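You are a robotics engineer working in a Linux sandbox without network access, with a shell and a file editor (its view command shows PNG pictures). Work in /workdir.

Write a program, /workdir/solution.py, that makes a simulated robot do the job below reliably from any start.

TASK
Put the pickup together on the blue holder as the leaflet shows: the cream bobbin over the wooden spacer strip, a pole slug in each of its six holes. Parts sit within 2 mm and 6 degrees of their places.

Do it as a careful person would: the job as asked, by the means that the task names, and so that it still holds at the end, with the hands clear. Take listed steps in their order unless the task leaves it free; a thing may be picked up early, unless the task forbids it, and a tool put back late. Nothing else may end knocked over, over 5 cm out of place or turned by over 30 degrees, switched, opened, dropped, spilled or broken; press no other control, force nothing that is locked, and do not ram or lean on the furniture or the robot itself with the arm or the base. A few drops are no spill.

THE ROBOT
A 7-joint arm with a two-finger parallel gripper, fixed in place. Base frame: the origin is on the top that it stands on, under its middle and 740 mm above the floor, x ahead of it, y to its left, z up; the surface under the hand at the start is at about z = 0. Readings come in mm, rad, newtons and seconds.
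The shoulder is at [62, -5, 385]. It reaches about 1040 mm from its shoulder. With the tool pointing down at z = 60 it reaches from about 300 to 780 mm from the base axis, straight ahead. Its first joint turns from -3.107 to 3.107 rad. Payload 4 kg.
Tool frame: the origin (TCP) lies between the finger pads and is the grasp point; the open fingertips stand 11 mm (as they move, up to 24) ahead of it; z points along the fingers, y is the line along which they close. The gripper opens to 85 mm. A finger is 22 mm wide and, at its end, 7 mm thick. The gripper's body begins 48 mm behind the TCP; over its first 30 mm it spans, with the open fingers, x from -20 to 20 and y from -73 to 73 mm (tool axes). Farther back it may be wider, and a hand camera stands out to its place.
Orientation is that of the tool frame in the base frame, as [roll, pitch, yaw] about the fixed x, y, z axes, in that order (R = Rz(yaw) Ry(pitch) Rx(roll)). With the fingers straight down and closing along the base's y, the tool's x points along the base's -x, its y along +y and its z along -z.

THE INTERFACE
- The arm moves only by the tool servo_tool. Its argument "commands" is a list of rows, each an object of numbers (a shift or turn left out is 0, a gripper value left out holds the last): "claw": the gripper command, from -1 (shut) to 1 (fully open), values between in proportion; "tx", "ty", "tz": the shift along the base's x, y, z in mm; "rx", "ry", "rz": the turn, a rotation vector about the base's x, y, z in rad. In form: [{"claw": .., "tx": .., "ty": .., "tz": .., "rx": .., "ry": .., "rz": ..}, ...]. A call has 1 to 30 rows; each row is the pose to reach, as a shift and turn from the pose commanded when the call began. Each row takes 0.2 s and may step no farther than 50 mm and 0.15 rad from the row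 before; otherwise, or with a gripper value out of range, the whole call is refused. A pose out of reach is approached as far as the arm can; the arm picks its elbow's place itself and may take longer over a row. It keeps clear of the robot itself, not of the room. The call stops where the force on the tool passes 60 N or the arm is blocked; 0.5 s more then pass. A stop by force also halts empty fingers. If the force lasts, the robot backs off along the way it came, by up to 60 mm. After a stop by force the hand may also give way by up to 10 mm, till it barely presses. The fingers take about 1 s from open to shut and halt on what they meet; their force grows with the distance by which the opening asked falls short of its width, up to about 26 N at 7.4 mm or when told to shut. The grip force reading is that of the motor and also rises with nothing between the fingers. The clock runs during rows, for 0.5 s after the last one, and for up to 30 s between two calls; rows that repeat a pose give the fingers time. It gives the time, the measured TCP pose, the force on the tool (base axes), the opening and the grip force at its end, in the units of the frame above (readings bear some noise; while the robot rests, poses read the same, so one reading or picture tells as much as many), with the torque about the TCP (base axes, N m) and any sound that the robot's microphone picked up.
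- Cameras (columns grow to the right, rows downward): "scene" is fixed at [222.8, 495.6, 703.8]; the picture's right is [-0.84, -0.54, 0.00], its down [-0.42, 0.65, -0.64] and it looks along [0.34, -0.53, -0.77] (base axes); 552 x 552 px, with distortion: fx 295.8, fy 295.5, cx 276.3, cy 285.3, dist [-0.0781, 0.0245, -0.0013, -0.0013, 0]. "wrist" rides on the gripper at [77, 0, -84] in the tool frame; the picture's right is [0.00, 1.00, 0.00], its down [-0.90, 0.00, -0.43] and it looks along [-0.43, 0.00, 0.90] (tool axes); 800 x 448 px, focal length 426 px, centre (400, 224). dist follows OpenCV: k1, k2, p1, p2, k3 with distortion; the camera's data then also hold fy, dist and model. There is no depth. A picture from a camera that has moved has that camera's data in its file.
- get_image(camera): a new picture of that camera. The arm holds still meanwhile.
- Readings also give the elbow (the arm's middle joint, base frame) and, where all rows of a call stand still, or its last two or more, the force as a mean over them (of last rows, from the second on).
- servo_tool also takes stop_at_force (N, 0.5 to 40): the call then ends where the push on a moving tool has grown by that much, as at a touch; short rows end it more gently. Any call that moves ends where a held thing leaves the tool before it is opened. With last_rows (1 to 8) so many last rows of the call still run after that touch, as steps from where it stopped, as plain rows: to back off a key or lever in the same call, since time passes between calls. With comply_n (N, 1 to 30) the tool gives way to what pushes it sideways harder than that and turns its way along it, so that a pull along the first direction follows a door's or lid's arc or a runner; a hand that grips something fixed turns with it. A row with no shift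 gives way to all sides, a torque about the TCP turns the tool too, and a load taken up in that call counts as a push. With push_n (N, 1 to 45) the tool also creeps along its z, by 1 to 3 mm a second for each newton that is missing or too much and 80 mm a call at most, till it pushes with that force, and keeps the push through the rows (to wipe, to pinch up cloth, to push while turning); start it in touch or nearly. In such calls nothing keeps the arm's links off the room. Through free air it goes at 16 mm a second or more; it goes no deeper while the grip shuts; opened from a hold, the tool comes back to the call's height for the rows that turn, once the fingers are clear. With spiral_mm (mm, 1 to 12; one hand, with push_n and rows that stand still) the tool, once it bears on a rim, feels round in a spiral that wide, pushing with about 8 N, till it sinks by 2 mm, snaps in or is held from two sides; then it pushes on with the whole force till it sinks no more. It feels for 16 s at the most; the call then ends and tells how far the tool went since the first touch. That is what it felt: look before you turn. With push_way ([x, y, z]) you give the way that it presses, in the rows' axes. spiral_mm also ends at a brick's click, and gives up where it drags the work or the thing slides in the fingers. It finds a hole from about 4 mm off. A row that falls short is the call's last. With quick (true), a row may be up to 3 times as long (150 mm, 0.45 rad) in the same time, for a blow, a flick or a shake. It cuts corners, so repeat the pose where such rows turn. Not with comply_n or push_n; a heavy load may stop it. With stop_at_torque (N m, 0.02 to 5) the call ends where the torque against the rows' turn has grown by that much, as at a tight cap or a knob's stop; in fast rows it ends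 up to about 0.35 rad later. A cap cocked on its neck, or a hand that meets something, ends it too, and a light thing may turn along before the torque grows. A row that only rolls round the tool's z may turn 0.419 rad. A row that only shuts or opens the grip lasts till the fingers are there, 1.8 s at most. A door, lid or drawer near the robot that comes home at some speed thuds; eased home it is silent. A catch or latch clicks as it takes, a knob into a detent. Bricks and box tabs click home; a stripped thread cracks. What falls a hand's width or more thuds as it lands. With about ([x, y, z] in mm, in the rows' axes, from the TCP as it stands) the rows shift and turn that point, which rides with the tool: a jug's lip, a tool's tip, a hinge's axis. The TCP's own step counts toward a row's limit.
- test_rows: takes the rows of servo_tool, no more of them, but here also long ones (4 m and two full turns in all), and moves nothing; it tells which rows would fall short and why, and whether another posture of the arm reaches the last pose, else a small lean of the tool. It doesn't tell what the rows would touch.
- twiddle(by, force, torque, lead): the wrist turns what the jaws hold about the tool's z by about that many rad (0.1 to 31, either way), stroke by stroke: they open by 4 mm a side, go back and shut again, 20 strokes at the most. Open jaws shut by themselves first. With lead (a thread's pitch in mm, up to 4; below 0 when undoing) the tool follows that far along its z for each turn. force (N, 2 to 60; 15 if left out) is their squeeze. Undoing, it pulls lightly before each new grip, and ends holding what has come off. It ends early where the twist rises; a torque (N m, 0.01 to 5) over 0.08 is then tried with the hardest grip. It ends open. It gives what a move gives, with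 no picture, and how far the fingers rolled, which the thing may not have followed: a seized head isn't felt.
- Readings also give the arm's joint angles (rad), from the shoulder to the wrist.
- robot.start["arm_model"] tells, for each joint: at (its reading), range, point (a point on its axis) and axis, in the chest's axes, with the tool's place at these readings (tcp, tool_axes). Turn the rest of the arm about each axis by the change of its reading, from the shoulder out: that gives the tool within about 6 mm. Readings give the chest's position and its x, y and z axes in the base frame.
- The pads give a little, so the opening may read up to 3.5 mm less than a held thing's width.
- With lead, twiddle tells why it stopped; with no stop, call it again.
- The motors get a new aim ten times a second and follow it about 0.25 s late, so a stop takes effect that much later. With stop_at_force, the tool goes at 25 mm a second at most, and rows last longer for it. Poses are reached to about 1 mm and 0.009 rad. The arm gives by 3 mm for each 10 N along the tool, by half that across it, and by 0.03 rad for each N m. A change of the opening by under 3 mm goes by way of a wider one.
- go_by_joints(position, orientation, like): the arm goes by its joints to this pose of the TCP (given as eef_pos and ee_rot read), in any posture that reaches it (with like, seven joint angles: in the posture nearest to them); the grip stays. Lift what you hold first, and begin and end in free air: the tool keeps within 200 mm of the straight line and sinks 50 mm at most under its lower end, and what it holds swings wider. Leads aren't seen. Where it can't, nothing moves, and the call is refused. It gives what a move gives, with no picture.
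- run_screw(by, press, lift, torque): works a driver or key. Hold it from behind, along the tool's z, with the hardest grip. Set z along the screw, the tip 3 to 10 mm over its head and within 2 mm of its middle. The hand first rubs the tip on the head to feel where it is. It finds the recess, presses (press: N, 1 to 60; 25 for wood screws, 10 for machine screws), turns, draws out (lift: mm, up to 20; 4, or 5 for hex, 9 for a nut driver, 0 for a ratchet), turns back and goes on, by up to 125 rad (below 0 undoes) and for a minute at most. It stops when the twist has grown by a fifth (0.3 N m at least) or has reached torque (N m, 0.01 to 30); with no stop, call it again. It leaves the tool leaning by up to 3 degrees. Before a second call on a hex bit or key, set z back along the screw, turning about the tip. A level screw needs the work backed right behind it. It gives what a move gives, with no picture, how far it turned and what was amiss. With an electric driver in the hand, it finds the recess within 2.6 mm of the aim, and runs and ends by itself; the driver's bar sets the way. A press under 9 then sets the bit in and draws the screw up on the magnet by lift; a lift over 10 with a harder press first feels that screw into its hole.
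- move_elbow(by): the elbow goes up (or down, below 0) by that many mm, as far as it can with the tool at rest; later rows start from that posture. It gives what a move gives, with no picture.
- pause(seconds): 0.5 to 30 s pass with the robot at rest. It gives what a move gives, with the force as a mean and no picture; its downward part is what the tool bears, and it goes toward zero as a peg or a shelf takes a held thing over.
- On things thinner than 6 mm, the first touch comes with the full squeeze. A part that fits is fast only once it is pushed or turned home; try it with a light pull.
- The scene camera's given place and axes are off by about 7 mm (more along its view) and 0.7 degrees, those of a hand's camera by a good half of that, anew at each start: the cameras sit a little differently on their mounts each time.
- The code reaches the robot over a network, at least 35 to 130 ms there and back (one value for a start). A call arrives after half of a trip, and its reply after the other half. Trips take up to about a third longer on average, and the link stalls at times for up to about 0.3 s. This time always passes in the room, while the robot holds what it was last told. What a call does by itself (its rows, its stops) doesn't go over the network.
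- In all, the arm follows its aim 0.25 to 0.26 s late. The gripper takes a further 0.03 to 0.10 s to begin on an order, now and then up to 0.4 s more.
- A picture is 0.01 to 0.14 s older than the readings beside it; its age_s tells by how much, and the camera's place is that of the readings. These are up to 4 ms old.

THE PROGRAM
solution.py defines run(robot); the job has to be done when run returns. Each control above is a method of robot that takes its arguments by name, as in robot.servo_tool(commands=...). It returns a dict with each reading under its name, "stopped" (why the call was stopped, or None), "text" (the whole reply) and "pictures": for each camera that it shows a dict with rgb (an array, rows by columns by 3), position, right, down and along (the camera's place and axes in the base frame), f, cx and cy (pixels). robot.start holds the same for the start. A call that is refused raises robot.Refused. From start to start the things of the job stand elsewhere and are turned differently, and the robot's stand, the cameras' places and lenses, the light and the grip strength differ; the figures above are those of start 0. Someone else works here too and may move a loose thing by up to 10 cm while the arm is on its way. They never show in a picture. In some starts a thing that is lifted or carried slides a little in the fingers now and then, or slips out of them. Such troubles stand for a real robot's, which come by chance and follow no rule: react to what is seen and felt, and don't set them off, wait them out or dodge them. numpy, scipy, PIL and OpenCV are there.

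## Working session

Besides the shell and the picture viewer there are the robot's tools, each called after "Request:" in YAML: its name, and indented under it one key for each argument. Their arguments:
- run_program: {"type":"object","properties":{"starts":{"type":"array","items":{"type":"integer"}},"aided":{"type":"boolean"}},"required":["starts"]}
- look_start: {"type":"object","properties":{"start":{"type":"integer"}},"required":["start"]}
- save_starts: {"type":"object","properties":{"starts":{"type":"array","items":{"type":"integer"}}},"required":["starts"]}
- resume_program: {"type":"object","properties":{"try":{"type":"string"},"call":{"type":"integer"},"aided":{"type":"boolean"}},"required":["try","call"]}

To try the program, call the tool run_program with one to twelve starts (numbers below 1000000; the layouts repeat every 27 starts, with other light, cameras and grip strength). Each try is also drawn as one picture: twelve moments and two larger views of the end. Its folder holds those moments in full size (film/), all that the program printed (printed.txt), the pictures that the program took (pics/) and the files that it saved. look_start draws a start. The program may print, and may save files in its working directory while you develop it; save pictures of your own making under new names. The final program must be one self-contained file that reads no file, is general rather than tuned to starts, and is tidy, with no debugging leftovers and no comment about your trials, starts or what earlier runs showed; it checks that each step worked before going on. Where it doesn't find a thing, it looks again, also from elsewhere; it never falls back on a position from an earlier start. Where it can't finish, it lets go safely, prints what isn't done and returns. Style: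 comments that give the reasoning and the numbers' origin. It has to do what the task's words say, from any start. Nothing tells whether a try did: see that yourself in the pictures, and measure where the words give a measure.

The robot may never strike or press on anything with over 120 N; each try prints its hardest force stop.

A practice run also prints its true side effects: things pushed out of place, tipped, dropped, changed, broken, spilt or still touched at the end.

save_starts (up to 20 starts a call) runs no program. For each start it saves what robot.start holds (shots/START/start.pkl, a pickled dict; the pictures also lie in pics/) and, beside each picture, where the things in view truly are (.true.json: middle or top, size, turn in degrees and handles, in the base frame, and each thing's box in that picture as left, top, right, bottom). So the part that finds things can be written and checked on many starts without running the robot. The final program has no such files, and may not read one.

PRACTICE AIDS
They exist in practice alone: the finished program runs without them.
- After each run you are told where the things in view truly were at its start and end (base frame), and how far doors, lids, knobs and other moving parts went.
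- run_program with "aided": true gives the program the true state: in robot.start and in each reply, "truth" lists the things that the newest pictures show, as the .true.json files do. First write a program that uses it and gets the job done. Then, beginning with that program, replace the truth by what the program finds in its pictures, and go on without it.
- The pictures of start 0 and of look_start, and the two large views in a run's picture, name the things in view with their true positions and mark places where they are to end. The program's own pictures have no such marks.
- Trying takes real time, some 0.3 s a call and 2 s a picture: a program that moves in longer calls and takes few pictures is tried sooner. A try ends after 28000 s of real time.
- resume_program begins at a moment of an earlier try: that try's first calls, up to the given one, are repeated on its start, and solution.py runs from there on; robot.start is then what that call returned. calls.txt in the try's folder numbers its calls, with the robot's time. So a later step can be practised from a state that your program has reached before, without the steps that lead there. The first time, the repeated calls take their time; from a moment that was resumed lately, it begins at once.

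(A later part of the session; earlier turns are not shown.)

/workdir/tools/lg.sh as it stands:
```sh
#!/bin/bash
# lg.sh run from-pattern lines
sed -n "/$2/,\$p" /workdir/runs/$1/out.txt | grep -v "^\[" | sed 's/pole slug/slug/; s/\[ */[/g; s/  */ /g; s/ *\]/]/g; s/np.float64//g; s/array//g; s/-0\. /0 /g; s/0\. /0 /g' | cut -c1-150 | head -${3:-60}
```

Request:
run_program:
  starts: [4,11,16,17,19,21,23,26,20]
  aided: true

```text
start 4: the program ran to its end; ended at 849 s after 700 calls; force stops 0; side effects: none; picture: runs/030_start4/film.png
truly, at the start (base frame, mm): pickup baseplate middle [484.0, -71.0, 11.0], turned 140.0 degrees; bar magnet middle [579.0, -61.0, 16.0], turned -34.0 degrees; spacer strip middle [524.0, -56.0, 19.0], turned 135.0 degrees; black bobbin middle [203.0, 111.0, 8.0], turned -132.0 degrees; cream bobbin middle [619.0, -11.0, 15.0], turned -152.0 degrees; pole slug middle [327.0, 326.0, 7.0], turned -22.0 degrees; pole slug middle [619.0, 97.0, 7.0], turned 42.0 degrees; pole slug middle [332.0, 90.0, 2.0], turned 138.0 degrees; pole slug middle [577.0, 26.0, 16.0], turned -167.0 degrees; pole slug middle [506.0, 162.0, 16.0], turned 80.0 degrees; pole slug middle [475.0, 247.0, 7.0], turned -134.0 degrees; pickup holder middle [470.0, 89.0, 20.0], turned 135.0 degrees; pickup parts board middle [470.0, 89.0, 9.0], turned 135.0 degrees; green mailer left front ear middle [150.0, 193.0, 2.0], turned to -0.0 degrees (shut 90.0, open 0.0); green mailer front wall middle [78.0, 286.0, 2.0], turned to 0.0 degrees (shut 90.0, open 0.0)
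truly, at the end (base frame, mm): pickup baseplate middle [470.0, 88.0, 36.0], turned 135.0 degrees; black bobbin middle [477.0, 95.0, 45.0], turned 135.0 degrees; cream bobbin middle [464.0, 81.0, 44.0], turned 135.0 degrees; pole slug middle [461.0, 85.0, 45.0], turned -124.0 degrees; pole slug middle [475.0, 71.0, 45.0], turned -60.0 degrees; pole slug middle [446.0, 99.0, 45.0], turned -15.0 degrees; pole slug middle [482.0, 64.0, 45.0], turned -120.0 degrees; pole slug middle [467.0, 78.0, 45.0], turned 37.0 degrees; pole slug middle [453.0, 92.0, 45.0], turned 148.0 degrees; pickup holder middle [470.0, 89.0, 20.0], turned 135.0 degrees; pickup parts board middle [470.0, 89.0, 9.0], turned 135.0 degrees; knob box middle [322.0, 32.0, 11.0], turned 131.0 degrees; string box middle [267.0, -23.0, 9.0], turned 138.0 degrees; tailpiece middle [361.0, -92.0, 7.0], turned 132.0 degrees; saddle bridge middle [405.0, -136.0, 7.0], turned 138.0 degrees; pick tin middle [213.0, -77.0, 9.0], turned 133.0 degrees
truly, parts that move: green mailer left front ear turns from 90 (shut) to 0 (open) degrees: -0 at the start, -0 to -0 on the way, -0 at the end; green mailer front wall turns from 90 (shut) to 0 (open) degrees: 0 at the start, 0 to 0 on the way, 0 at the end; green mailer left inner wall turns from 90 (shut) to 0 (open) degrees: 0 at the start, 0 to 0 on the way, 0 at the end; green mailer left wall top turns from 90 (shut) to 0 (open) degrees: -0 at the start, -0 to -0 on the way, -0 at the end; green mailer left outer wall turns from 90 (shut) to 0 (open) degrees: -0 at the start, -0 to -0 on the way, -0 at the end; green mailer right front ear turns from 90 (shut) to 0 (open) degrees: -0 at the start, -0 to -0 on the way, 0 at the end; green mailer left back ear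 turns from 90 (shut) to 0 (open) degrees: 0 at the start, 0 to 0 on the way, -0 at the end
The pickup is put together.
t 1364 cpu 118 calls 700

start 11: the program ran to its end; ended at 767 s after 669 calls; force stops 0; side effects: none; picture: runs/030_start11/film.png
truly, at the start (base frame, mm): pickup baseplate middle [617.0, 403.0, 20.0], turned -89.0 degrees; bar magnet middle [306.0, 267.0, 2.0], turned 96.0 degrees; spacer strip middle [610.0, 331.0, 19.0], turned 180.0 degrees; black bobbin middle [188.0, 456.0, 6.0], turned -140.0 degrees; cream bobbin middle [477.0, 467.0, 15.0], turned 36.0 degrees; pole slug middle [603.0, 256.0, 7.0], turned 124.0 degrees; pole slug middle [470.0, 247.0, 7.0], turned 42.0 degrees; thumbwheel middle [510.0, 20.0, 25.0], turned 180.0 degrees; switch tip middle [510.0, -20.0, 23.0], turned -180.0 degrees; thumbwheel middle [510.0, 60.0, 25.0], turned 180.0 degrees; dome knob middle [583.0, 32.0, 9.0], turned -180.0 degrees; dome knob middle [583.0, -26.0, 9.0], turned -180.0 degrees; thumbwheel block middle [510.0, 20.0, 15.0], turned -180.0 degrees; dome knob middle [583.0, 90.0, 9.0], turned -180.0 degrees; pick tin middle [405.0, 96.0, 9.0], turned 178.0 degrees; tailpiece middle [520.0, 190.0, 7.0], turned 177.0 degrees
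truly, at the end (base frame, mm): pickup baseplate middle [471.0, 396.0, 36.0], turned 180.0 degrees; black bobbin middle [470.0, 405.0, 45.0], turned -180.0 degrees; cream bobbin middle [471.0, 387.0, 44.0], turned 0.0 degrees; pole slug middle [486.0, 386.0, 45.0], turned 75.0 degrees; pole slug middle [466.0, 386.0, 45.0], turned 14.0 degrees; pole slug middle [446.0, 386.0, 45.0], turned -105.0 degrees; pole slug middle [496.0, 386.0, 45.0], turned 45.0 degrees; pole slug middle [456.0, 386.0, 45.0], turned 18.0 degrees; pole slug middle [476.0, 387.0, 45.0], turned 45.0 degrees; pickup holder middle [470.0, 395.0, 20.0], turned 180.0 degrees; pickup parts board middle [470.0, 395.0, 9.0], turned -180.0 degrees; knob box middle [405.0, 250.0, 11.0], turned 176.0 degrees; string box middle [405.0, 172.0, 9.0], turned -177.0 degrees; tailpiece middle [520.0, 190.0, 7.0], turned 177.0 degrees; saddle bridge middle [583.0, 190.0, 7.0], turned -177.0 degrees; green mailer left inner wall middle [296.0, 175.0, 2.0], turned to -0.0 degrees (shut 90.0, open 0.0)
truly, parts that move: green mailer left front ear turns from 90 (shut) to 0 (open) degrees: -0 at the start, -0 to -0 on the way, -0 at the end; green mailer left inner wall turns from 90 (shut) to 0 (open) degrees: -0 at the start, -0 to -0 on the way, -0 at the end; green mailer left wall top turns from 90 (shut) to 0 (open) degrees: -0 at the start, -0 to -0 on the way, -0 at the end; green mailer left outer wall turns from 90 (shut) to 0 (open) degrees: -0 at the start, -0 to -0 on the way, -0 at the end; green mailer left back ear turns from 90 (shut) to 0 (open) degrees: 0 at the start, 0 to 0 on the way, 0 at the end; green mailer front wall turns from 90 (shut) to 0 (open) degrees: 0 at the start, 0 to 0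 on the way, 0 at the end; green mailer back wall turns from 90 (shut) to 0 (open) degrees: -0 at the start, -0 to -0 on the way, -0 at the end; green mailer right front ear turns from 90 (shut) to 0 (open) degrees: -0 at the start, -0 to -0 on the way, -0 at the end
cream bobbin: it wasn't found
The pickup is put together.
t 1275 cpu 133 calls 669

start 16: the program ran to its end; ended at 639 s after 574 calls; force stops 0; side effects: none; picture: runs/030_start16/film.png
truly, at the start (base frame, mm): pickup baseplate middle [565.0, 498.0, 11.0], turned -180.0 degrees; bar magnet middle [512.0, 248.0, 2.0], turned -75.0 degrees; spacer strip middle [660.0, 331.0, 19.0], turned -180.0 degrees; black bobbin middle [658.0, 442.0, 15.0], turned 168.0 degrees; cream bobbin middle [358.0, 491.0, 13.0], turned -162.0 degrees; pole slug middle [614.0, 307.0, 16.0], turned -5.0 degrees; pole slug middle [566.0, 265.0, 7.0], turned 41.0 degrees; thumbwheel middle [560.0, 60.0, 25.0], turned 180.0 degrees; thumbwheel middle [560.0, 20.0, 25.0], turned 180.0 degrees; switch tip middle [560.0, -20.0, 23.0], turned -180.0 degrees; thumbwheel block middle [560.0, 20.0, 15.0], turned -180.0 degrees; pick tin middle [455.0, 96.0, 9.0], turned 178.0 degrees; dome knob middle [633.0, 32.0, 9.0], turned -180.0 degrees; dome knob middle [633.0, 90.0, 9.0], turned -180.0 degrees; string box middle [455.0, 172.0, 9.0], turned -177.0 degrees; dome knob middle [633.0, -26.0, 9.0], turned -180.0 degrees
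truly, at the end (base frame, mm): pickup baseplate middle [521.0, 395.0, 36.0], turned 180.0 degrees; black bobbin middle [520.0, 405.0, 45.0], turned -180.0 degrees; cream bobbin middle [521.0, 386.0, 44.0], turned 180.0 degrees; pole slug middle [506.0, 386.0, 45.0], turned -49.0 degrees; pole slug middle [526.0, 386.0, 45.0], turned 78.0 degrees; pole slug middle [516.0, 386.0, 45.0], turned -46.0 degrees; pole slug middle [546.0, 385.0, 45.0], turned -118.0 degrees; pole slug middle [496.0, 386.0, 45.0], turned -168.0 degrees; pole slug middle [536.0, 385.0, 45.0], turned -46.0 degrees; knob box middle [455.0, 250.0, 11.0], turned 176.0 degrees; pickup holder middle [520.0, 395.0, 20.0], turned -180.0 degrees; pickup parts board middle [520.0, 395.0, 9.0], turned -180.0 degrees; string box middle [455.0, 172.0, 9.0], turned -177.0 degrees; tailpiece middle [570.0, 190.0, 7.0], turned 177.0 degrees; green mailer left inner wall middle [346.0, 175.0, 2.0], turned to -0.0 degrees (shut 90.0, open 0.0); pick tin middle [455.0, 96.0, 9.0], turned 178.0 degrees
truly, parts that move: green mailer left front ear turns from 90 (shut) to 0 (open) degrees: -0 at the start, -0 to -0 on the way, -0 at the end; green mailer left inner wall turns from 90 (shut) to 0 (open) degrees: -0 at the start, -0 to -0 on the way, -0 at the end; green mailer left wall top turns from 90 (shut) to 0 (open) degrees: -0 at the start, -0 to -0 on the way, -0 at the end; green mailer left outer wall turns from 90 (shut) to 0 (open) degrees: -0 at the start, -0 to -0 on the way, -0 at the end; green mailer left back ear turns from 90 (shut) to 0 (open) degrees: 0 at the start, 0 to 0 on the way, 0 at the end; green mailer front wall turns from 90 (shut) to 0 (open) degrees: 0 at the start, 0 to 0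 on the way, 0 at the end; green mailer back wall turns from 90 (shut) to 0 (open) degrees: -0 at the start, -0 to -0 on the way, -0 at the end; green mailer right front ear turns from 90 (shut) to 0 (open) degrees: -0 at the start, -0 to -0 on the way, -0 at the end
black bobbin: it isn't under the fingers
pole slug: the fingers didn't get it
The pickup is put together.
t 1060 cpu 79 calls 574

start 17: the program ran to its end; ended at 1110 s after 1024 calls; force stops 0; side effects: none; picture: runs/030_start17/film.png
truly, at the start (base frame, mm): pickup baseplate middle [618.0, -202.0, 11.0], turned 132.0 degrees; bar magnet middle [745.0, -52.0, 10.0], turned -171.0 degrees; spacer strip middle [665.0, -197.0, 19.0], turned 135.0 degrees; black bobbin middle [530.0, -85.0, 15.0], turned 142.0 degrees; cream bobbin middle [395.0, 38.0, 11.0], turned 48.0 degrees; pole slug middle [672.0, 34.0, 7.0], turned 33.0 degrees; pole slug middle [480.0, -181.0, 7.0], turned -112.0 degrees; pole slug middle [543.0, -161.0, 7.0], turned 104.0 degrees; pole slug middle [590.0, 115.0, 7.0], turned -72.0 degrees; pole slug middle [560.0, 143.0, 7.0], turned 102.0 degrees; pickup holder middle [612.0, -53.0, 20.0], turned 135.0 degrees; pickup parts board middle [612.0, -53.0, 9.0], turned 135.0 degrees; green mailer left front ear middle [334.0, 27.0, 2.0], turned to -0.0 degrees (shut 90.0, open 0.0); knob box middle [463.0, -109.0, 11.0], turned 131.0 degrees; green mailer front wall middle [252.0, 111.0, 2.0], turned to 0.0 degrees (shut 90.0, open 0.0); green mailer left inner wall middle [333.0, -85.0, 2.0], turned to -0.0 degrees (shut 90.0, open 0.0)
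truly, at the end (base frame, mm): pickup baseplate middle [612.0, -53.0, 36.0], turned 135.0 degrees; spacer strip middle [605.0, -61.0, 37.0], turned 135.0 degrees; black bobbin middle [619.0, -47.0, 45.0], turned 135.0 degrees; cream bobbin middle [606.0, -60.0, 45.0], turned -45.0 degrees; pole slug middle [623.0, -78.0, 45.0], turned 130.0 degrees; pole slug middle [616.0, -71.0, 45.0], turned -29.0 degrees; pole slug middle [612.0, -145.0, 11.0], turned 0.0 degrees; pole slug middle [543.0, -161.0, 7.0], turned 104.0 degrees; pole slug middle [609.0, -64.0, 45.0], turned 3.0 degrees; pole slug middle [602.0, -57.0, 45.0], turned -154.0 degrees; pickup holder middle [612.0, -53.0, 20.0], turned 135.0 degrees; pickup parts board middle [612.0, -53.0, 9.0], turned 135.0 degrees; tailpiece middle [502.0, -233.0, 7.0], turned 132.0 degrees; saddle bridge middle [547.0, -278.0, 7.0], turned 138.0 degrees; knob box middle [463.0, -109.0, 11.0], turned 131.0 degrees; string box middle [408.0, -165.0, 9.0], turned 138.0 degrees
truly, parts that move: green mailer left front ear turns from 90 (shut) to 0 (open) degrees: -0 at the start, -0 to -0 on the way, -0 at the end; green mailer front wall turns from 90 (shut) to 0 (open) degrees: 0 at the start, 0 to 0 on the way, 0 at the end; green mailer left inner wall turns from 90 (shut) to 0 (open) degrees: -0 at the start, -0 to -0 on the way, -0 at the end; green mailer left wall top turns from 90 (shut) to 0 (open) degrees: -0 at the start, -0 to -0 on the way, -0 at the end; green mailer left outer wall turns from 90 (shut) to 0 (open) degrees: -0 at the start, -0 to -0 on the way, -0 at the end; green mailer left back ear turns from 90 (shut) to 0 (open) degrees: 0 at the start, 0 to 0 on the way, 0 at the end; green mailer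 back wall turns from 90 (shut) to 0 (open) degrees: -0 at the start, -0 to -0 on the way, -0 at the end; green mailer right front ear turns from 90 (shut) to 0 (open) degrees: -0 at the start, -0 to -0 on the way, -0 at the end
pole slug: stopped in row 7: the held thing left the tool; the commanded pose is now the measured one
pole slug: it slipped out of the fingers
Stopped: the pole slug couldn't be put in.
Not in place: pole slug, pole slug.
t 1675 cpu 163 calls 1024

start 19: the program ran to its end; ended at 551 s after 502 calls; force stops 0; side effects: none; picture: runs/030_start19/film.png
truly, at the start (base frame, mm): pickup baseplate middle [625.0, 413.0, 20.0], turned -35.0 degrees; bar magnet middle [671.0, 302.0, 10.0], turned 109.0 degrees; spacer strip middle [610.0, 331.0, 19.0], turned -180.0 degrees; black bobbin middle [290.0, 268.0, 6.0], turned 166.0 degrees; cream bobbin middle [493.0, 211.0, 9.0], turned 77.0 degrees; pole slug middle [662.0, 475.0, 16.0], turned -82.0 degrees; pole slug middle [534.0, 521.0, 7.0], turned -21.0 degrees; pole slug middle [462.0, 220.0, 7.0], turned 125.0 degrees; knob box middle [405.0, 250.0, 11.0], turned 176.0 degrees; tailpiece middle [509.0, 156.0, 7.0], turned 161.0 degrees; string box middle [405.0, 172.0, 9.0], turned -177.0 degrees; saddle bridge middle [583.0, 190.0, 7.0], turned -177.0 degrees; pickup holder middle [470.0, 395.0, 20.0], turned -180.0 degrees; pickup parts board middle [470.0, 395.0, 9.0], turned -180.0 degrees; thumbwheel middle [510.0, 60.0, 25.0], turned 180.0 degrees; pick tin middle [405.0, 96.0, 9.0], turned 178.0 degrees
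truly, at the end (base frame, mm): pickup baseplate middle [470.0, 396.0, 36.0], turned 180.0 degrees; black bobbin middle [470.0, 405.0, 45.0], turned 180.0 degrees; cream bobbin middle [471.0, 387.0, 45.0], turned 0.0 degrees; pole slug middle [445.0, 386.0, 45.0], turned -114.0 degrees; pole slug middle [456.0, 387.0, 45.0], turned 19.0 degrees; pole slug middle [485.0, 386.0, 45.0], turned -16.0 degrees; pole slug middle [495.0, 386.0, 45.0], turned -11.0 degrees; pole slug middle [466.0, 387.0, 45.0], turned -86.0 degrees; pole slug middle [475.0, 386.0, 45.0], turned 175.0 degrees; pickup holder middle [470.0, 395.0, 20.0], turned 180.0 degrees; pickup parts board middle [470.0, 395.0, 9.0], turned 180.0 degrees; knob box middle [405.0, 250.0, 11.0], turned 176.0 degrees; string box middle [405.0, 172.0, 9.0], turned -177.0 degrees; green mailer left inner wall middle [296.0, 175.0, 2.0], turned to -0.0 degrees (shut 90.0, open 0.0); green mailer left front ear middle [217.0, 256.0, 2.0], turned to -0.0 degrees (shut 90.0, open 0.0); green mailer left wall top middle [263.0, 175.0, 2.0], turned to -0.0 degrees (shut 90.0, open 0.0)
truly, parts that move: green mailer left front ear turns from 90 (shut) to 0 (open) degrees: -0 at the start, -0 to -0 on the way, -0 at the end; green mailer left inner wall turns from 90 (shut) to 0 (open) degrees: -0 at the start, -0 to -0 on the way, -0 at the end; green mailer left wall top turns from 90 (shut) to 0 (open) degrees: -0 at the start, -0 to -0 on the way, -0 at the end; green mailer left outer wall turns from 90 (shut) to 0 (open) degrees: -0 at the start, -0 to -0 on the way, -0 at the end; green mailer left back ear turns from 90 (shut) to 0 (open) degrees: 0 at the start, 0 to 0 on the way, 0 at the end; green mailer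 front wall turns from 90 (shut) to 0 (open) degrees: 0 at the start, 0 to 0 on the way, 0 at the end; green mailer back wall turns from 90 (shut) to 0 (open) degrees: -0 at the start, -0 to -0 on the way, -0 at the end; green mailer right front ear turns from 90 (shut) to 0 (open) degrees: -0 at the start, -0 to -0 on the way, -0 at the end
The pickup is put together.
t 972 cpu 75 calls 502

start 21: the program ran to its end; ended at 625 s after 564 calls; force stops 0; side effects: none; picture: runs/030_start21/film.png
truly, at the start (base frame, mm): pickup baseplate middle [748.0, -137.0, 20.0], turned 50.0 degrees; bar magnet middle [535.0, -153.0, 2.0], turned -104.0 degrees; spacer strip middle [665.0, -197.0, 19.0], turned 135.0 degrees; black bobbin middle [495.0, -32.0, 15.0], turned -66.0 degrees; cream bobbin middle [646.0, 8.0, 15.0], turned -37.0 degrees; pole slug middle [684.0, -29.0, 16.0], turned -81.0 degrees; pole slug middle [483.0, 125.0, 2.0], turned -144.0 degrees; pole slug middle [497.0, 196.0, 7.0], turned -144.0 degrees; pole slug middle [536.0, -79.0, 16.0], turned -61.0 degrees; pickup holder middle [612.0, -53.0, 20.0], turned 135.0 degrees; pickup parts board middle [612.0, -53.0, 9.0], turned 135.0 degrees; knob box middle [463.0, -109.0, 11.0], turned 131.0 degrees; green mailer left front ear middle [334.0, 27.0, 2.0], turned to -0.0 degrees (shut 90.0, open 0.0); string box middle [408.0, -165.0, 9.0], turned 138.0 degrees; green mailer left inner wall middle [333.0, -85.0, 2.0], turned to -0.0 degrees (shut 90.0, open 0.0); green mailer left wall top middle [310.0, -62.0, 2.0], turned to -0.0 degrees (shut 90.0, open 0.0)
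truly, at the end (base frame, mm): pickup baseplate middle [612.0, -53.0, 36.0], turned 136.0 degrees; black bobbin middle [620.0, -46.0, 45.0], turned -44.0 degrees; cream bobbin middle [605.0, -60.0, 44.0], turned -44.0 degrees; pole slug middle [623.0, -77.0, 45.0], turned -106.0 degrees; pole slug middle [587.0, -42.0, 45.0], turned 61.0 degrees; pole slug middle [602.0, -56.0, 45.0], turned 123.0 degrees; pole slug middle [616.0, -71.0, 45.0], turned 25.0 degrees; pole slug middle [595.0, -50.0, 45.0], turned 147.0 degrees; pole slug middle [609.0, -63.0, 45.0], turned -89.0 degrees; knob box middle [463.0, -109.0, 11.0], turned 131.0 degrees; pickup holder middle [612.0, -53.0, 20.0], turned 135.0 degrees; pickup parts board middle [612.0, -53.0, 9.0], turned 135.0 degrees; string box middle [408.0, -165.0, 9.0], turned 138.0 degrees; tailpiece middle [502.0, -233.0, 7.0], turned 132.0 degrees; green mailer left inner wall middle [333.0, -85.0, 2.0], turned to -0.0 degrees (shut 90.0, open 0.0); saddle bridge middle [547.0, -278.0, 7.0], turned 138.0 degrees
truly, parts that move: green mailer left front ear turns from 90 (shut) to 0 (open) degrees: -0 at the start, -0 to -0 on the way, -0 at the end; green mailer left inner wall turns from 90 (shut) to 0 (open) degrees: -0 at the start, -0 to -0 on the way, -0 at the end; green mailer left wall top turns from 90 (shut) to 0 (open) degrees: -0 at the start, -0 to -0 on the way, -0 at the end; green mailer left outer wall turns from 90 (shut) to 0 (open) degrees: -0 at the start, -0 to -0 on the way, -0 at the end; green mailer left back ear turns from 90 (shut) to 0 (open) degrees: 0 at the start, 0 to 0 on the way, 0 at the end; green mailer front wall turns from 90 (shut) to 0 (open) degrees: 0 at the start, 0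 to 0 on the way, 0 at the end; green mailer back wall turns from 90 (shut) to 0 (open) degrees: -0 at the start, -0 to -0 on the way, -0 at the end; green mailer right front ear turns from 90 (shut) to 0 (open) degrees: -0 at the start, -0 to -0 on the way, -0 at the end
black bobbin: it isn't under the fingers
The pickup is put together.
t 1061 cpu 70 calls 564

start 23: the program ran to its end; ended at 1171 s after 851 calls; force stops 0; side effects: none; picture: runs/030_start23/film.png
truly, at the start (base frame, mm): pickup baseplate middle [765.0, -87.0, 16.0], turned -175.0 degrees; bar magnet middle [590.0, -209.0, 2.0], turned -33.0 degrees; spacer strip middle [665.0, -197.0, 19.0], turned 135.0 degrees; black bobbin middle [446.0, 21.0, 15.0], turned 78.0 degrees; cream bobbin middle [382.0, 138.0, 6.0], turned -84.0 degrees; pole slug middle [702.0, 35.0, 7.0], turned -155.0 degrees; pole slug middle [681.0, 23.0, 7.0], turned -22.0 degrees; pole slug middle [632.0, 74.0, 2.0], turned -77.0 degrees; pole slug middle [702.0, -278.0, 7.0], turned 19.0 degrees; pole slug middle [654.0, 43.0, 7.0], turned -14.0 degrees; pole slug middle [704.0, -35.0, 16.0], turned 130.0 degrees; thumbwheel middle [403.0, -318.0, 25.0], turned 135.0 degrees; thumbwheel middle [375.0, -346.0, 25.0], turned 135.0 degrees; dome knob middle [476.0, -349.0, 9.0], turned 135.0 degrees; switch tip middle [346.0, -375.0, 23.0], turned 135.0 degrees; thumbwheel block middle [375.0, -346.0, 15.0], turned 135.0 degrees
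truly, at the end (base frame, mm): pickup baseplate middle [612.0, -53.0, 36.0], turned 135.0 degrees; black bobbin middle [620.0, -46.0, 45.0], turned 135.0 degrees; cream bobbin middle [606.0, -60.0, 44.0], turned -45.0 degrees; pole slug middle [702.0, -278.0, 7.0], turned 19.0 degrees; guitar body middle [665.0, -527.0, 32.0], turned 135.0 degrees; saddle bridge middle [547.0, -278.0, 7.0], turned 138.0 degrees; dome knob middle [476.0, -349.0, 9.0], turned 135.0 degrees; tailpiece middle [502.0, -233.0, 7.0], turned 132.0 degrees; dome knob middle [435.0, -390.0, 9.0], turned 135.0 degrees; dome knob middle [394.0, -431.0, 9.0], turned 135.0 degrees; thumbwheel block middle [375.0, -346.0, 15.0], turned 135.0 degrees; leaflet middle [963.0, -389.0, 133.0], turned 132.0 degrees; string box middle [408.0, -165.0, 9.0], turned 138.0 degrees; knob box middle [463.0, -110.0, 11.0], turned 131.0 degrees; pickup holder middle [612.0, -53.0, 20.0], turned 135.0 degrees; pick tin middle [354.0, -218.0, 9.0], turned 133.0 degrees
truly, parts that move: green mailer left front ear turns from 90 (shut) to 0 (open) degrees: -0 at the start, -0 to -0 on the way, -0 at the end; green mailer left inner wall turns from 90 (shut) to 0 (open) degrees: -0 at the start, -0 to -0 on the way, -0 at the end; green mailer left wall top turns from 90 (shut) to 0 (open) degrees: -0 at the start, -0 to -0 on the way, -0 at the end; green mailer left outer wall turns from 90 (shut) to 0 (open) degrees: -0 at the start, -0 to -0 on the way, -0 at the end; green mailer left back ear turns from 90 (shut) to 0 (open) degrees: 0 at the start, 0 to 0 on the way, 0 at the end; green mailer front wall turns from 90 (shut) to 0 (open) degrees: 0 at the start, 0 to 0 on the way, 0 at the end; green mailer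 back wall turns from 90 (shut) to 0 (open) degrees: -0 at the start, -0 to -0 on the way, -0 at the end; green mailer right front ear turns from 90 (shut) to 0 (open) degrees: -0 at the start, -0 to -0 on the way, -0 at the end
pole slug: the fingers have no room at it
pole slug: the fingers have no room at it
pole slug: the fingers have no room at it
pole slug: the fingers have no room at it
pole slug: the fingers have no room at it
pole slug: the fingers have no room at it
pole slug: the fingers have no room at it
pole slug: the fingers have no room at it
pole slug: the fingers have no room at it
pole slug: the fingers have no room at it
pole slug: the fingers have no room at it
pole slug: the fingers have no room at it
pole slug: the fingers have no room at it
pole slug: the fingers have no room at it
pole slug: the fingers have no room at it
pole slug: the fingers have no room at it
pole slug: the fingers have no room at it
pole slug: the fingers have no room at it
pole slug: the fingers have no room at it
pole slug: the fingers have no room at it
pole slug: the fingers have no room at it
pole slug: the fingers have no room at it
pole slug: the fingers have no room at it
Stopped: the pole slug couldn't be put in.
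Not in place: pole slug.
t 1630 cpu 204 calls 851

start 26: the program did not end by itself; ended at 560 s after 456 calls; force stops 0; side effects: none; picture: runs/030_start26/film.png
truly, at the start (base frame, mm): pickup baseplate middle [742.0, -120.0, 20.0], turned 135.0 degrees; bar magnet middle [589.0, 94.0, 11.0], turned -62.0 degrees; spacer strip middle [665.0, -197.0, 19.0], turned 135.0 degrees; black bobbin middle [576.0, -224.0, 6.0], turned -151.0 degrees; cream bobbin middle [465.0, 153.0, 6.0], turned 65.0 degrees; pole slug middle [552.0, 168.0, 7.0], turned -49.0 degrees; pole slug middle [603.0, -162.0, 16.0], turned -31.0 degrees; pole slug middle [813.0, -90.0, 7.0], turned 136.0 degrees; pole slug middle [770.0, -73.0, 2.0], turned -45.0 degrees; pickup holder middle [612.0, -53.0, 20.0], turned 135.0 degrees; knob box middle [463.0, -110.0, 11.0], turned 131.0 degrees; pickup parts board middle [612.0, -53.0, 9.0], turned 135.0 degrees; string box middle [408.0, -165.0, 9.0], turned 138.0 degrees; tailpiece middle [502.0, -233.0, 7.0], turned 132.0 degrees; saddle bridge middle [547.0, -278.0, 7.0], turned 138.0 degrees; green mailer left inner wall middle [333.0, -85.0, 2.0], turned to -0.0 degrees (shut 90.0, open 0.0)
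truly, at the end (base frame, mm): pickup baseplate middle [611.0, -54.0, 36.0], turned 135.0 degrees; bar magnet middle [611.0, -54.0, 37.0], turned -46.0 degrees; spacer strip middle [605.0, -61.0, 37.0], turned -45.0 degrees; black bobbin middle [618.0, -47.0, 45.0], turned 135.0 degrees; cream bobbin middle [604.0, -61.0, 45.0], turned 135.0 degrees; pole slug middle [615.0, -71.0, 45.0], turned -60.0 degrees; pole slug middle [622.0, -78.0, 45.0], turned -39.0 degrees; pole slug middle [770.0, -73.0, 2.0], turned -45.0 degrees; pickup holder middle [612.0, -53.0, 20.0], turned 135.0 degrees; pickup parts board middle [612.0, -53.0, 9.0], turned 135.0 degrees; knob box middle [463.0, -110.0, 11.0], turned 131.0 degrees; saddle bridge middle [547.0, -278.0, 7.0], turned 138.0 degrees; tailpiece middle [502.0, -233.0, 7.0], turned 132.0 degrees; string box middle [408.0, -165.0, 9.0], turned 138.0 degrees; dome knob middle [476.0, -349.0, 9.0], turned 135.0 degrees; pick tin middle [354.0, -218.0, 9.0], turned 133.0 degrees
truly, parts that move: green mailer left inner wall turns from 90 (shut) to 0 (open) degrees: -0 at the start, -0 to -0 on the way, -0 at the end; green mailer left front ear turns from 90 (shut) to 0 (open) degrees: -0 at the start, -0 to -0 on the way, -0 at the end; green mailer left wall top turns from 90 (shut) to 0 (open) degrees: -0 at the start, -0 to -0 on the way, -0 at the end; green mailer left outer wall turns from 90 (shut) to 0 (open) degrees: -0 at the start, -0 to -0 on the way, -0 at the end; green mailer left back ear turns from 90 (shut) to 0 (open) degrees: 0 at the start, 0 to 0 on the way, 0 at the end; green mailer front wall turns from 90 (shut) to 0 (open) degrees: 0 at the start, 0 to 0 on the way, 0 at the end; green mailer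 back wall turns from 90 (shut) to 0 (open) degrees: -0 at the start, -0 to -0 on the way, -0 at the end; green mailer right front ear turns from 90 (shut) to 0 (open) degrees: -0 at the start, -0 to -0 on the way, -0 at the end

start 20: the program ran to its end; ended at 1072 s after 772 calls; force stops 0; side effects: none; picture: runs/030_start20/film.png
truly, at the start (base frame, mm): pickup baseplate middle [649.0, 482.0, 16.0], turned -42.0 degrees; bar magnet middle [648.0, 287.0, 2.0], turned 17.0 degrees; spacer strip middle [610.0, 331.0, 19.0], turned 180.0 degrees; black bobbin middle [184.0, 447.0, 6.0], turned 59.0 degrees; cream bobbin middle [518.0, 269.0, 6.0], turned 42.0 degrees; pole slug middle [231.0, 483.0, 7.0], turned 68.0 degrees; pole slug middle [428.0, 470.0, 16.0], turned 42.0 degrees; pole slug middle [379.0, 316.0, 16.0], turned 112.0 degrees; pole slug middle [341.0, 249.0, 7.0], turned 34.0 degrees; green mailer front wall middle [100.0, 257.0, 2.0], turned to 0.0 degrees (shut 90.0, open 0.0); green mailer right front ear middle [-17.0, 256.0, 2.0], turned to -0.0 degrees (shut 90.0, open 0.0); green mailer left front ear middle [217.0, 256.0, 2.0], turned to -0.0 degrees (shut 90.0, open 0.0); green mailer middle [100.0, 175.0, 2.0], turned 180.0 degrees; green mailer right outer wall middle [-29.0, 175.0, 2.0], turned to -0.0 degrees (shut 90.0, open 0.0)
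truly, at the end (base frame, mm): pickup baseplate middle [470.0, 394.0, 36.0], turned -180.0 degrees; black bobbin middle [471.0, 405.0, 45.0], turned 0.0 degrees; cream bobbin middle [471.0, 385.0, 44.0], turned 0.0 degrees; pole slug middle [446.0, 385.0, 45.0], turned 171.0 degrees; pole slug middle [466.0, 385.0, 45.0], turned -18.0 degrees; pole slug middle [496.0, 385.0, 45.0], turned -19.0 degrees; pole slug middle [486.0, 385.0, 45.0], turned -19.0 degrees; pole slug middle [476.0, 385.0, 45.0], turned 87.0 degrees; pole slug middle [456.0, 385.0, 45.0], turned -16.0 degrees; pickup holder middle [470.0, 395.0, 20.0], turned -180.0 degrees; pickup parts board middle [470.0, 395.0, 9.0], turned -180.0 degrees; knob box middle [405.0, 250.0, 11.0], turned 176.0 degrees; saddle bridge middle [583.0, 190.0, 7.0], turned -177.0 degrees; tailpiece middle [508.0, 177.0, 7.0], turned 160.0 degrees; string box middle [405.0, 172.0, 9.0], turned -177.0 degrees; green mailer left inner wall middle [296.0, 175.0, 2.0], turned to -0.0 degrees (shut 90.0, open 0.0)
truly, parts that move: green mailer front wall turns from 90 (shut) to 0 (open) degrees: 0 at the start, 0 to 0 on the way, 0 at the end; green mailer right front ear turns from 90 (shut) to 0 (open) degrees: -0 at the start, -0 to -0 on the way, -0 at the end; green mailer left front ear turns from 90 (shut) to 0 (open) degrees: -0 at the start, -0 to -0 on the way, -0 at the end; green mailer right outer wall turns from 90 (shut) to 0 (open) degrees: -0 at the start, -0 to -0 on the way, -0 at the end; green mailer left inner wall turns from 90 (shut) to 0 (open) degrees: -0 at the start, -0 to -0 on the way, -0 at the end; green mailer left wall top turns from 90 (shut) to 0 (open) degrees: -0 at the start, -0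 to -0 on the way, -0 at the end; green mailer left outer wall turns from 90 (shut) to 0 (open) degrees: -0 at the start, -0 to -0 on the way, -0 at the end; green mailer left back ear turns from 90 (shut) to 0 (open) degrees: 0 at the start, 0 to 0 on the way, 0 at the end
baseplate: the fingers didn't get it
magnet: it isn't under the fingers
cream bobbin: it slipped out of the fingers
The pickup is put together.
t 1442 cpu 129 calls 772
```

```bash
cd /workdir; ls -la runs/030_start26; tail -20 runs/030_start26/out.txt | cut -c1-200; cat runs/030_start26/printed.txt | tail; tail -5 runs/030_start26/calls.txt | cut -c1-300; dmesg 2>/dev/null | tail -5
```

```text
total 1256
drwxr-xr-x  4 agent agent    4096 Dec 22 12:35 .
drwxr-xr-x 75 agent agent    4096 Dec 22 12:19 ..
-rw-r--r--  1 agent agent   10142 Jan  1  1970 calls.txt
drwxr-xr-x  2 agent agent    4096 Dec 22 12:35 film
-rw-r--r--  1 agent agent 1107444 Jan  1  1970 film.png
-rw-r--r--  1 agent agent   10165 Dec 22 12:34 out.txt
drwxr-xr-x  2 agent agent   20480 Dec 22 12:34 pics
-rw-r--r--  1 agent agent       0 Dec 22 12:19 printed.txt
-rw-r--r--  1 agent agent  117983 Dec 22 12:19 solution.py
  miss [-0.59 -0.73  0.  ] [ 0.  0. -0.]
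== pole slug call 413 t 514
  refit pole slug 0.31>0.48 moved [-0.7  0.6 -0.8] lean 0.0 T:[-0.1 -1.   0.3] tilt 0
  plan cost 1.28 goal 0.0 w 4.8 open 13.8 tip [-6.  -0.   4.6] lift 8.1 lean 0
  sighted 0.45 [0.08 0.58 0.  ] tool off [  0.62  -0.89 -17.  ]
  sighted 0.57 [-0.32  0.06  0.  ] tool off [ 0.98  0.15 -0.13]
  shut 4.8 [0.1, -1.3, -0.1]
  grip 4.8 for 4.8
  in hand 0.52 [-0.02  0.02  0.  ] [-0.  0.  0.] | 0.00 [-0.02  0.02  0.  ] [-0.  0.  0.] T:[-0.1 -0.1 -0.7] tilt 0
  base 0.79 [ 0.15 -0.24 -0.  ] [ 0.   0.  -0.2]
  in hand 0.42 [ 0.07  0.02 -0.01] [-0.   0.1  0. ] | 0.00 [ 0.07  0.02 -0.01] [-0.   0.1  0. ] T:[ 0.3  0.2 -0.1] tilt 0
  base 0.78 [-0.27 -0.02 -0.  ] [ 0.  0. -0.]
  put (0, 0) [0.05 0.58 6.77] False lift 8.1 [0.3, 0.9, 1.0]
== pole slug call 443 t 548
  base 0.48 [ 0.2   1.07 -0.03] [ 0.  -0.   0.7]
  stuck? 0.27 [-0.2 -0.3  2.3] True
  refit pole slug 0.48>1.00 moved [0. 0. 0.] lean 0.0 T:[-0.5 -0.3 -0.7] tilt 0
  miss [-0.22 -1.13  0.03] [ 0.  0. -0.]
== pole slug call 450 t 554
  refit pole slug 0.47>0.34 moved [ 0.2 -1.2 -0.6] lean 90.0 T:[-0.8  1.   0.7] tilt 90
452 556.8 s get_image
453 558.5 s servo_tool
454 558.6 s get_image
455 559.8 s servo_tool
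456 559.9 s get_image
```

```bash
cd /workdir; tools/lg.sh 030_start17 "left the tool" 90
```

```text
 STOP 477 servo_tool stopped in row 7: the held thing left the tool; the commanded pose is now the measured one [592. -46. 91.]
slug: stopped in row 7: the held thing left the tool; the commanded pose is now the measured one
== slug call 479 t 533
 base 0.74 [0.06 0.11 -0.] [0 0 -0.]
 stuck? 0.34 [-0.1 -0.1 2.2] False
 refit slug 0.00>0.00 moved [0 0 0.] lean 0.0 T:[6.4 -7.6 -0.7] tilt 0
 search 6 [(([509., -156., 3.]), (0.66))]
 refit slug 0.66>0.71 moved [0.2 0.3 -0.] lean 90.0 T:[-0.5 0 -0.4] tilt 90
 plan cost 9.21 goal 8 w 13.3 open 22.3 tip [1.1 0 7.] lift 0.0 lean 0
 sighted 0.40 [-0.28 0.05 0.] tool off [1.82 0.17 -9.55]
 sighted 0.39 [-0.09 0.05 0.] tool off [-0.68 -0.06 1.49]
 shut 13.8 [1.1, -0.6, 0.7]
 grip 13.8 for 13.3
slug: it slipped out of the fingers
 STOP 517 servo_tool stopped in row 2: the held thing left the tool; the commanded pose is now the measured one [612. -145. 70.]
== slug call 519 t 586
 base 0.67 [-0.13 0.11 -0.01] [0 0 -0.]
 stuck? 0.31 [0 0 1.2] False
 refit slug 0.00>0.00 moved [0 0 0.] lean 0.0 T:[6.5 -7.6 -0.7] tilt 0
 search 6 [(([667., -129., 12.]), (0.68))]
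 refit slug 0.68>0.66 moved [0.4 -0.1 -0.1] lean 90.0 T:[0.2 -0.3 -0.2] tilt 90
 plan cost 9.37 goal 8 w 13.3 open 22.3 tip [1.1 5. 6.9] lift 0.0 lean 0
 sighted 0.29 [0 0 0.] tool off [-0.96 1.1 -10.67]
 sighted 0.34 [-0.11 0 0.] tool off [0.18 0.15 1.53]
 shut 13.5 [-1.8, -0.9, 3.5]
 grip 13.5 for 13.3
 in hand 0.49 [0.05 -0.06 -0.] [0.1 0 0.] | 0.00 [0.05 -0.06 -0.] [0.1 0 0.] T:[0 -0.5 -0.1] tilt 90
 in hand 0.78 [-0.04 0.06 0.] [0 0 -0.] | 0.00 [-0.04 0.06 0.] [0 0 -0.] T:[-0.1 -0.3 -0.1] tilt 90
 put (0, 0) [-0.34 0.18 0.26] True lift 0.0 [0.0, -0.8, 1.0]
== slug call 563 t 638
 refit slug 0.66>0.64 moved [0 0.3 -0.] lean 90.0 T:[0.4 -0.5 -0.2] tilt 90
 plan cost 9.21 goal 8 w 13.3 open 22.3 tip [1.1 0 7.] lift 0.0 lean 0
 sighted 0.20 [0 0 0.] tool off [0.13 -0.36 -10.32]
 sighted 0.34 [-0.19 -0.24 0.] tool off [-0.06 0.46 1.49]
 shut 13.5 [-0.2, 0.2, 2.8]
 grip 13.5 for 13.3
 in hand 0.44 [0 0 0.] [0 0 0.] | 0.00 [0 0 0.] [0 0 0.] T:[0.1 0.1 -0.2] tilt 90
 in hand 0.51 [-0.02 0.03 -0.] [0 0 0.] | 0.00 [-0.02 0.03 -0.] [0 0 0.] T:[-0.1 0 -0.4] tilt 90
 put (0, 0) [0.1 -0.36 0.44] True lift 0.0 [-0.8, 1.4, 1.2]
== slug call 590 t 666
 refit slug 0.64>0.68 moved [0 -0.1 -0.] lean 90.0 T:[-0.3 0 -0.2] tilt 90
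 plan cost 9.21 goal 8 w 13.3 open 22.3 tip [1.1 0 6.9] lift 0.0 lean 0
 sighted 0.31 [-0.24 -0.15 0.] tool off [-0.81 0.35 -10.97]
 sighted 0.41 [-0.23 0.05 0.] tool off [0.34 -0.01 1.44]
 shut 13.8 [-0.4, 0.5, 1.4]
 grip 13.8 for 13.3
 in hand 0.41 [0.06 -0.07 -0.] [0 0 -0.] | 0.00 [0.06 -0.07 -0.] [0 0 -0.] T:[0.4 -0.4 0.1] tilt 91
 in hand 0.53 [0.04 -0.05 -0.] [0 0 -0.] | 0.00 [0.04 -0.05 -0.] [0 0 -0.] T:[0.3 0.4 -0.1] tilt 91
 put (0, 0) [-0.17 0.46 0.09] True lift 0.0 [0.9, -0.1, 0.2]
== slug call 617 t 693
 refit slug 0.68>0.70 moved [0 -0.1 -0.2] lean 90.0 T:[0 0.3 -0.2] tilt 90
 plan cost 9.21 goal 8 w 13.3 open 22.3 tip [1.1 0 7.] lift 0.0 lean 0
 sighted 0.27 [0 0 0.] tool off [0 0.04 -9.31]
 sighted 0.41 [-0.22 -0.2 0.] tool off [0.39 0.51 1.26]
 shut 13.7 [-1.0, 0.1, 2.1]
 grip 13.7 for 13.3
 in hand 0.33 [0.04 -0.04 -0.] [0 0 -0.] | 0.00 [0.04 -0.04 -0.] [0 0 -0.] T:[0.1 0.3 0.1] tilt 89
 in hand 0.54 [0.04 -0.05 -0.] [0.1 0 0.] | 0.00 [0.04 -0.05 -0.] [0.1 0 0.] T:[-0.1 -0.3 0.1] tilt 89
 put (0, 0) [-0.04 -0.73 0.29] True lift 0.0 [0.5, -0.4, 0.3]
== slug call 644 t 721
 refit slug 0.70>0.69 moved [0 -0.3 -0.] lean 90.0 T:[-0.3 0.4 -0.2] tilt 90
 plan cost 9.21 goal 8 w 13.3 open 22.3 tip [1.1 0 6.9] lift 0.0 lean 0
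 sighted 0.31 [-0.15 -0.29 0.] tool off [0.83 0.33 -10.36]
 sighted 0.39 [-0.1 0.27 0.] tool off [0.45 0.02 1.36]
 shut 13.7 [0.2, 1.8, 0.3]
 grip 13.7 for 13.3
 in hand 0.43 [-0.02 0.03 -0.] [0 0 -0.] | 0.00 [-0.02 0.03 -0.] [0 0 -0.] T:[-0.3 0.4 -0.2] tilt 90
 in hand 0.48 [-0.03 0.04 0.] [0 0 -0.] | 0.00 [-0.03 0.04 0.] [0 0 -0.] T:[0.4 0.3 0.2] tilt 90
 put (0, 0) [0.2 -0.13 0.22] True lift 0.0 [0.2, -0.2, 0.6]
== slug call 671 t 748
 refit slug 0.69>0.63 moved [0 -0.2 -0.3] lean 90.0 T:[0.4 0 -0.2] tilt 90
 plan cost 9.21 goal 8 w 13.3 open 22.3 tip [1.1 0 7.] lift 0.0 lean 0
 sighted 0.25 [0 0 0.] tool off [0.43 -1.69 -10.79]
 sighted 0.31 [-0.37 -0.01 0.] tool off [-0.07 0.35 1.31]
 shut 13.5 [0.0, 0.0, 0.1]
 grip 13.5 for 13.3
 in hand 0.39 [0.03 -0.03 -0.] [0 0 -0.] | 0.00 [0.03 -0.03 -0.] [0 0 -0.] T:[-0.1 0.7 -0.7] tilt 90
 in hand 0.51 [0 0 -0.] [0 0 -0.] | 0.00 [0 0 -0.] [0 0 -0.] T:[-0.2 0.4 -0.2] tilt 89
 put (0, 0) [0.68 0.03 0.28] True lift 0.0 [-1.0, -0.4, 0.9]
== slug call 698 t 776
 refit slug 0.63>0.69 moved [0 -0.4 -0.] lean 90.0 T:[0 -0.3 -0.2] tilt 90
 plan cost 9.21 goal 8 w 13.3 open 22.3 tip [1.1 0 7.] lift 0.0 lean 0
 sighted 0.26 [0 0 0.] tool off [-0.8 0.56 -10.45]
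 sighted 0.27 [0 0 0.] tool off [0.49 -0.52 1.41]
 shut 13.6 [-0.5, 0.1, 0.9]
 grip 13.6 for 13.3
 in hand 0.43 [-0.06 0.08 -0.] [0 0 -0.] | 0.00 [-0.06 0.08 -0.] [0 0 -0.] T:[0.3 0.5 -0.3] tilt 89
 in hand 0.41 [-0.03 0.04 0.] [0 0 -0.] | 0.00 [-0.03 0.04 0.] [0 0 -0.] T:[-0.2 0.2 0.1] tilt 89
 put (0, 0) [-0.44 -0.21 -0.05] True lift 0.0 [-0.2, 0.3, 0.9]
== slug call 725 t 803
```

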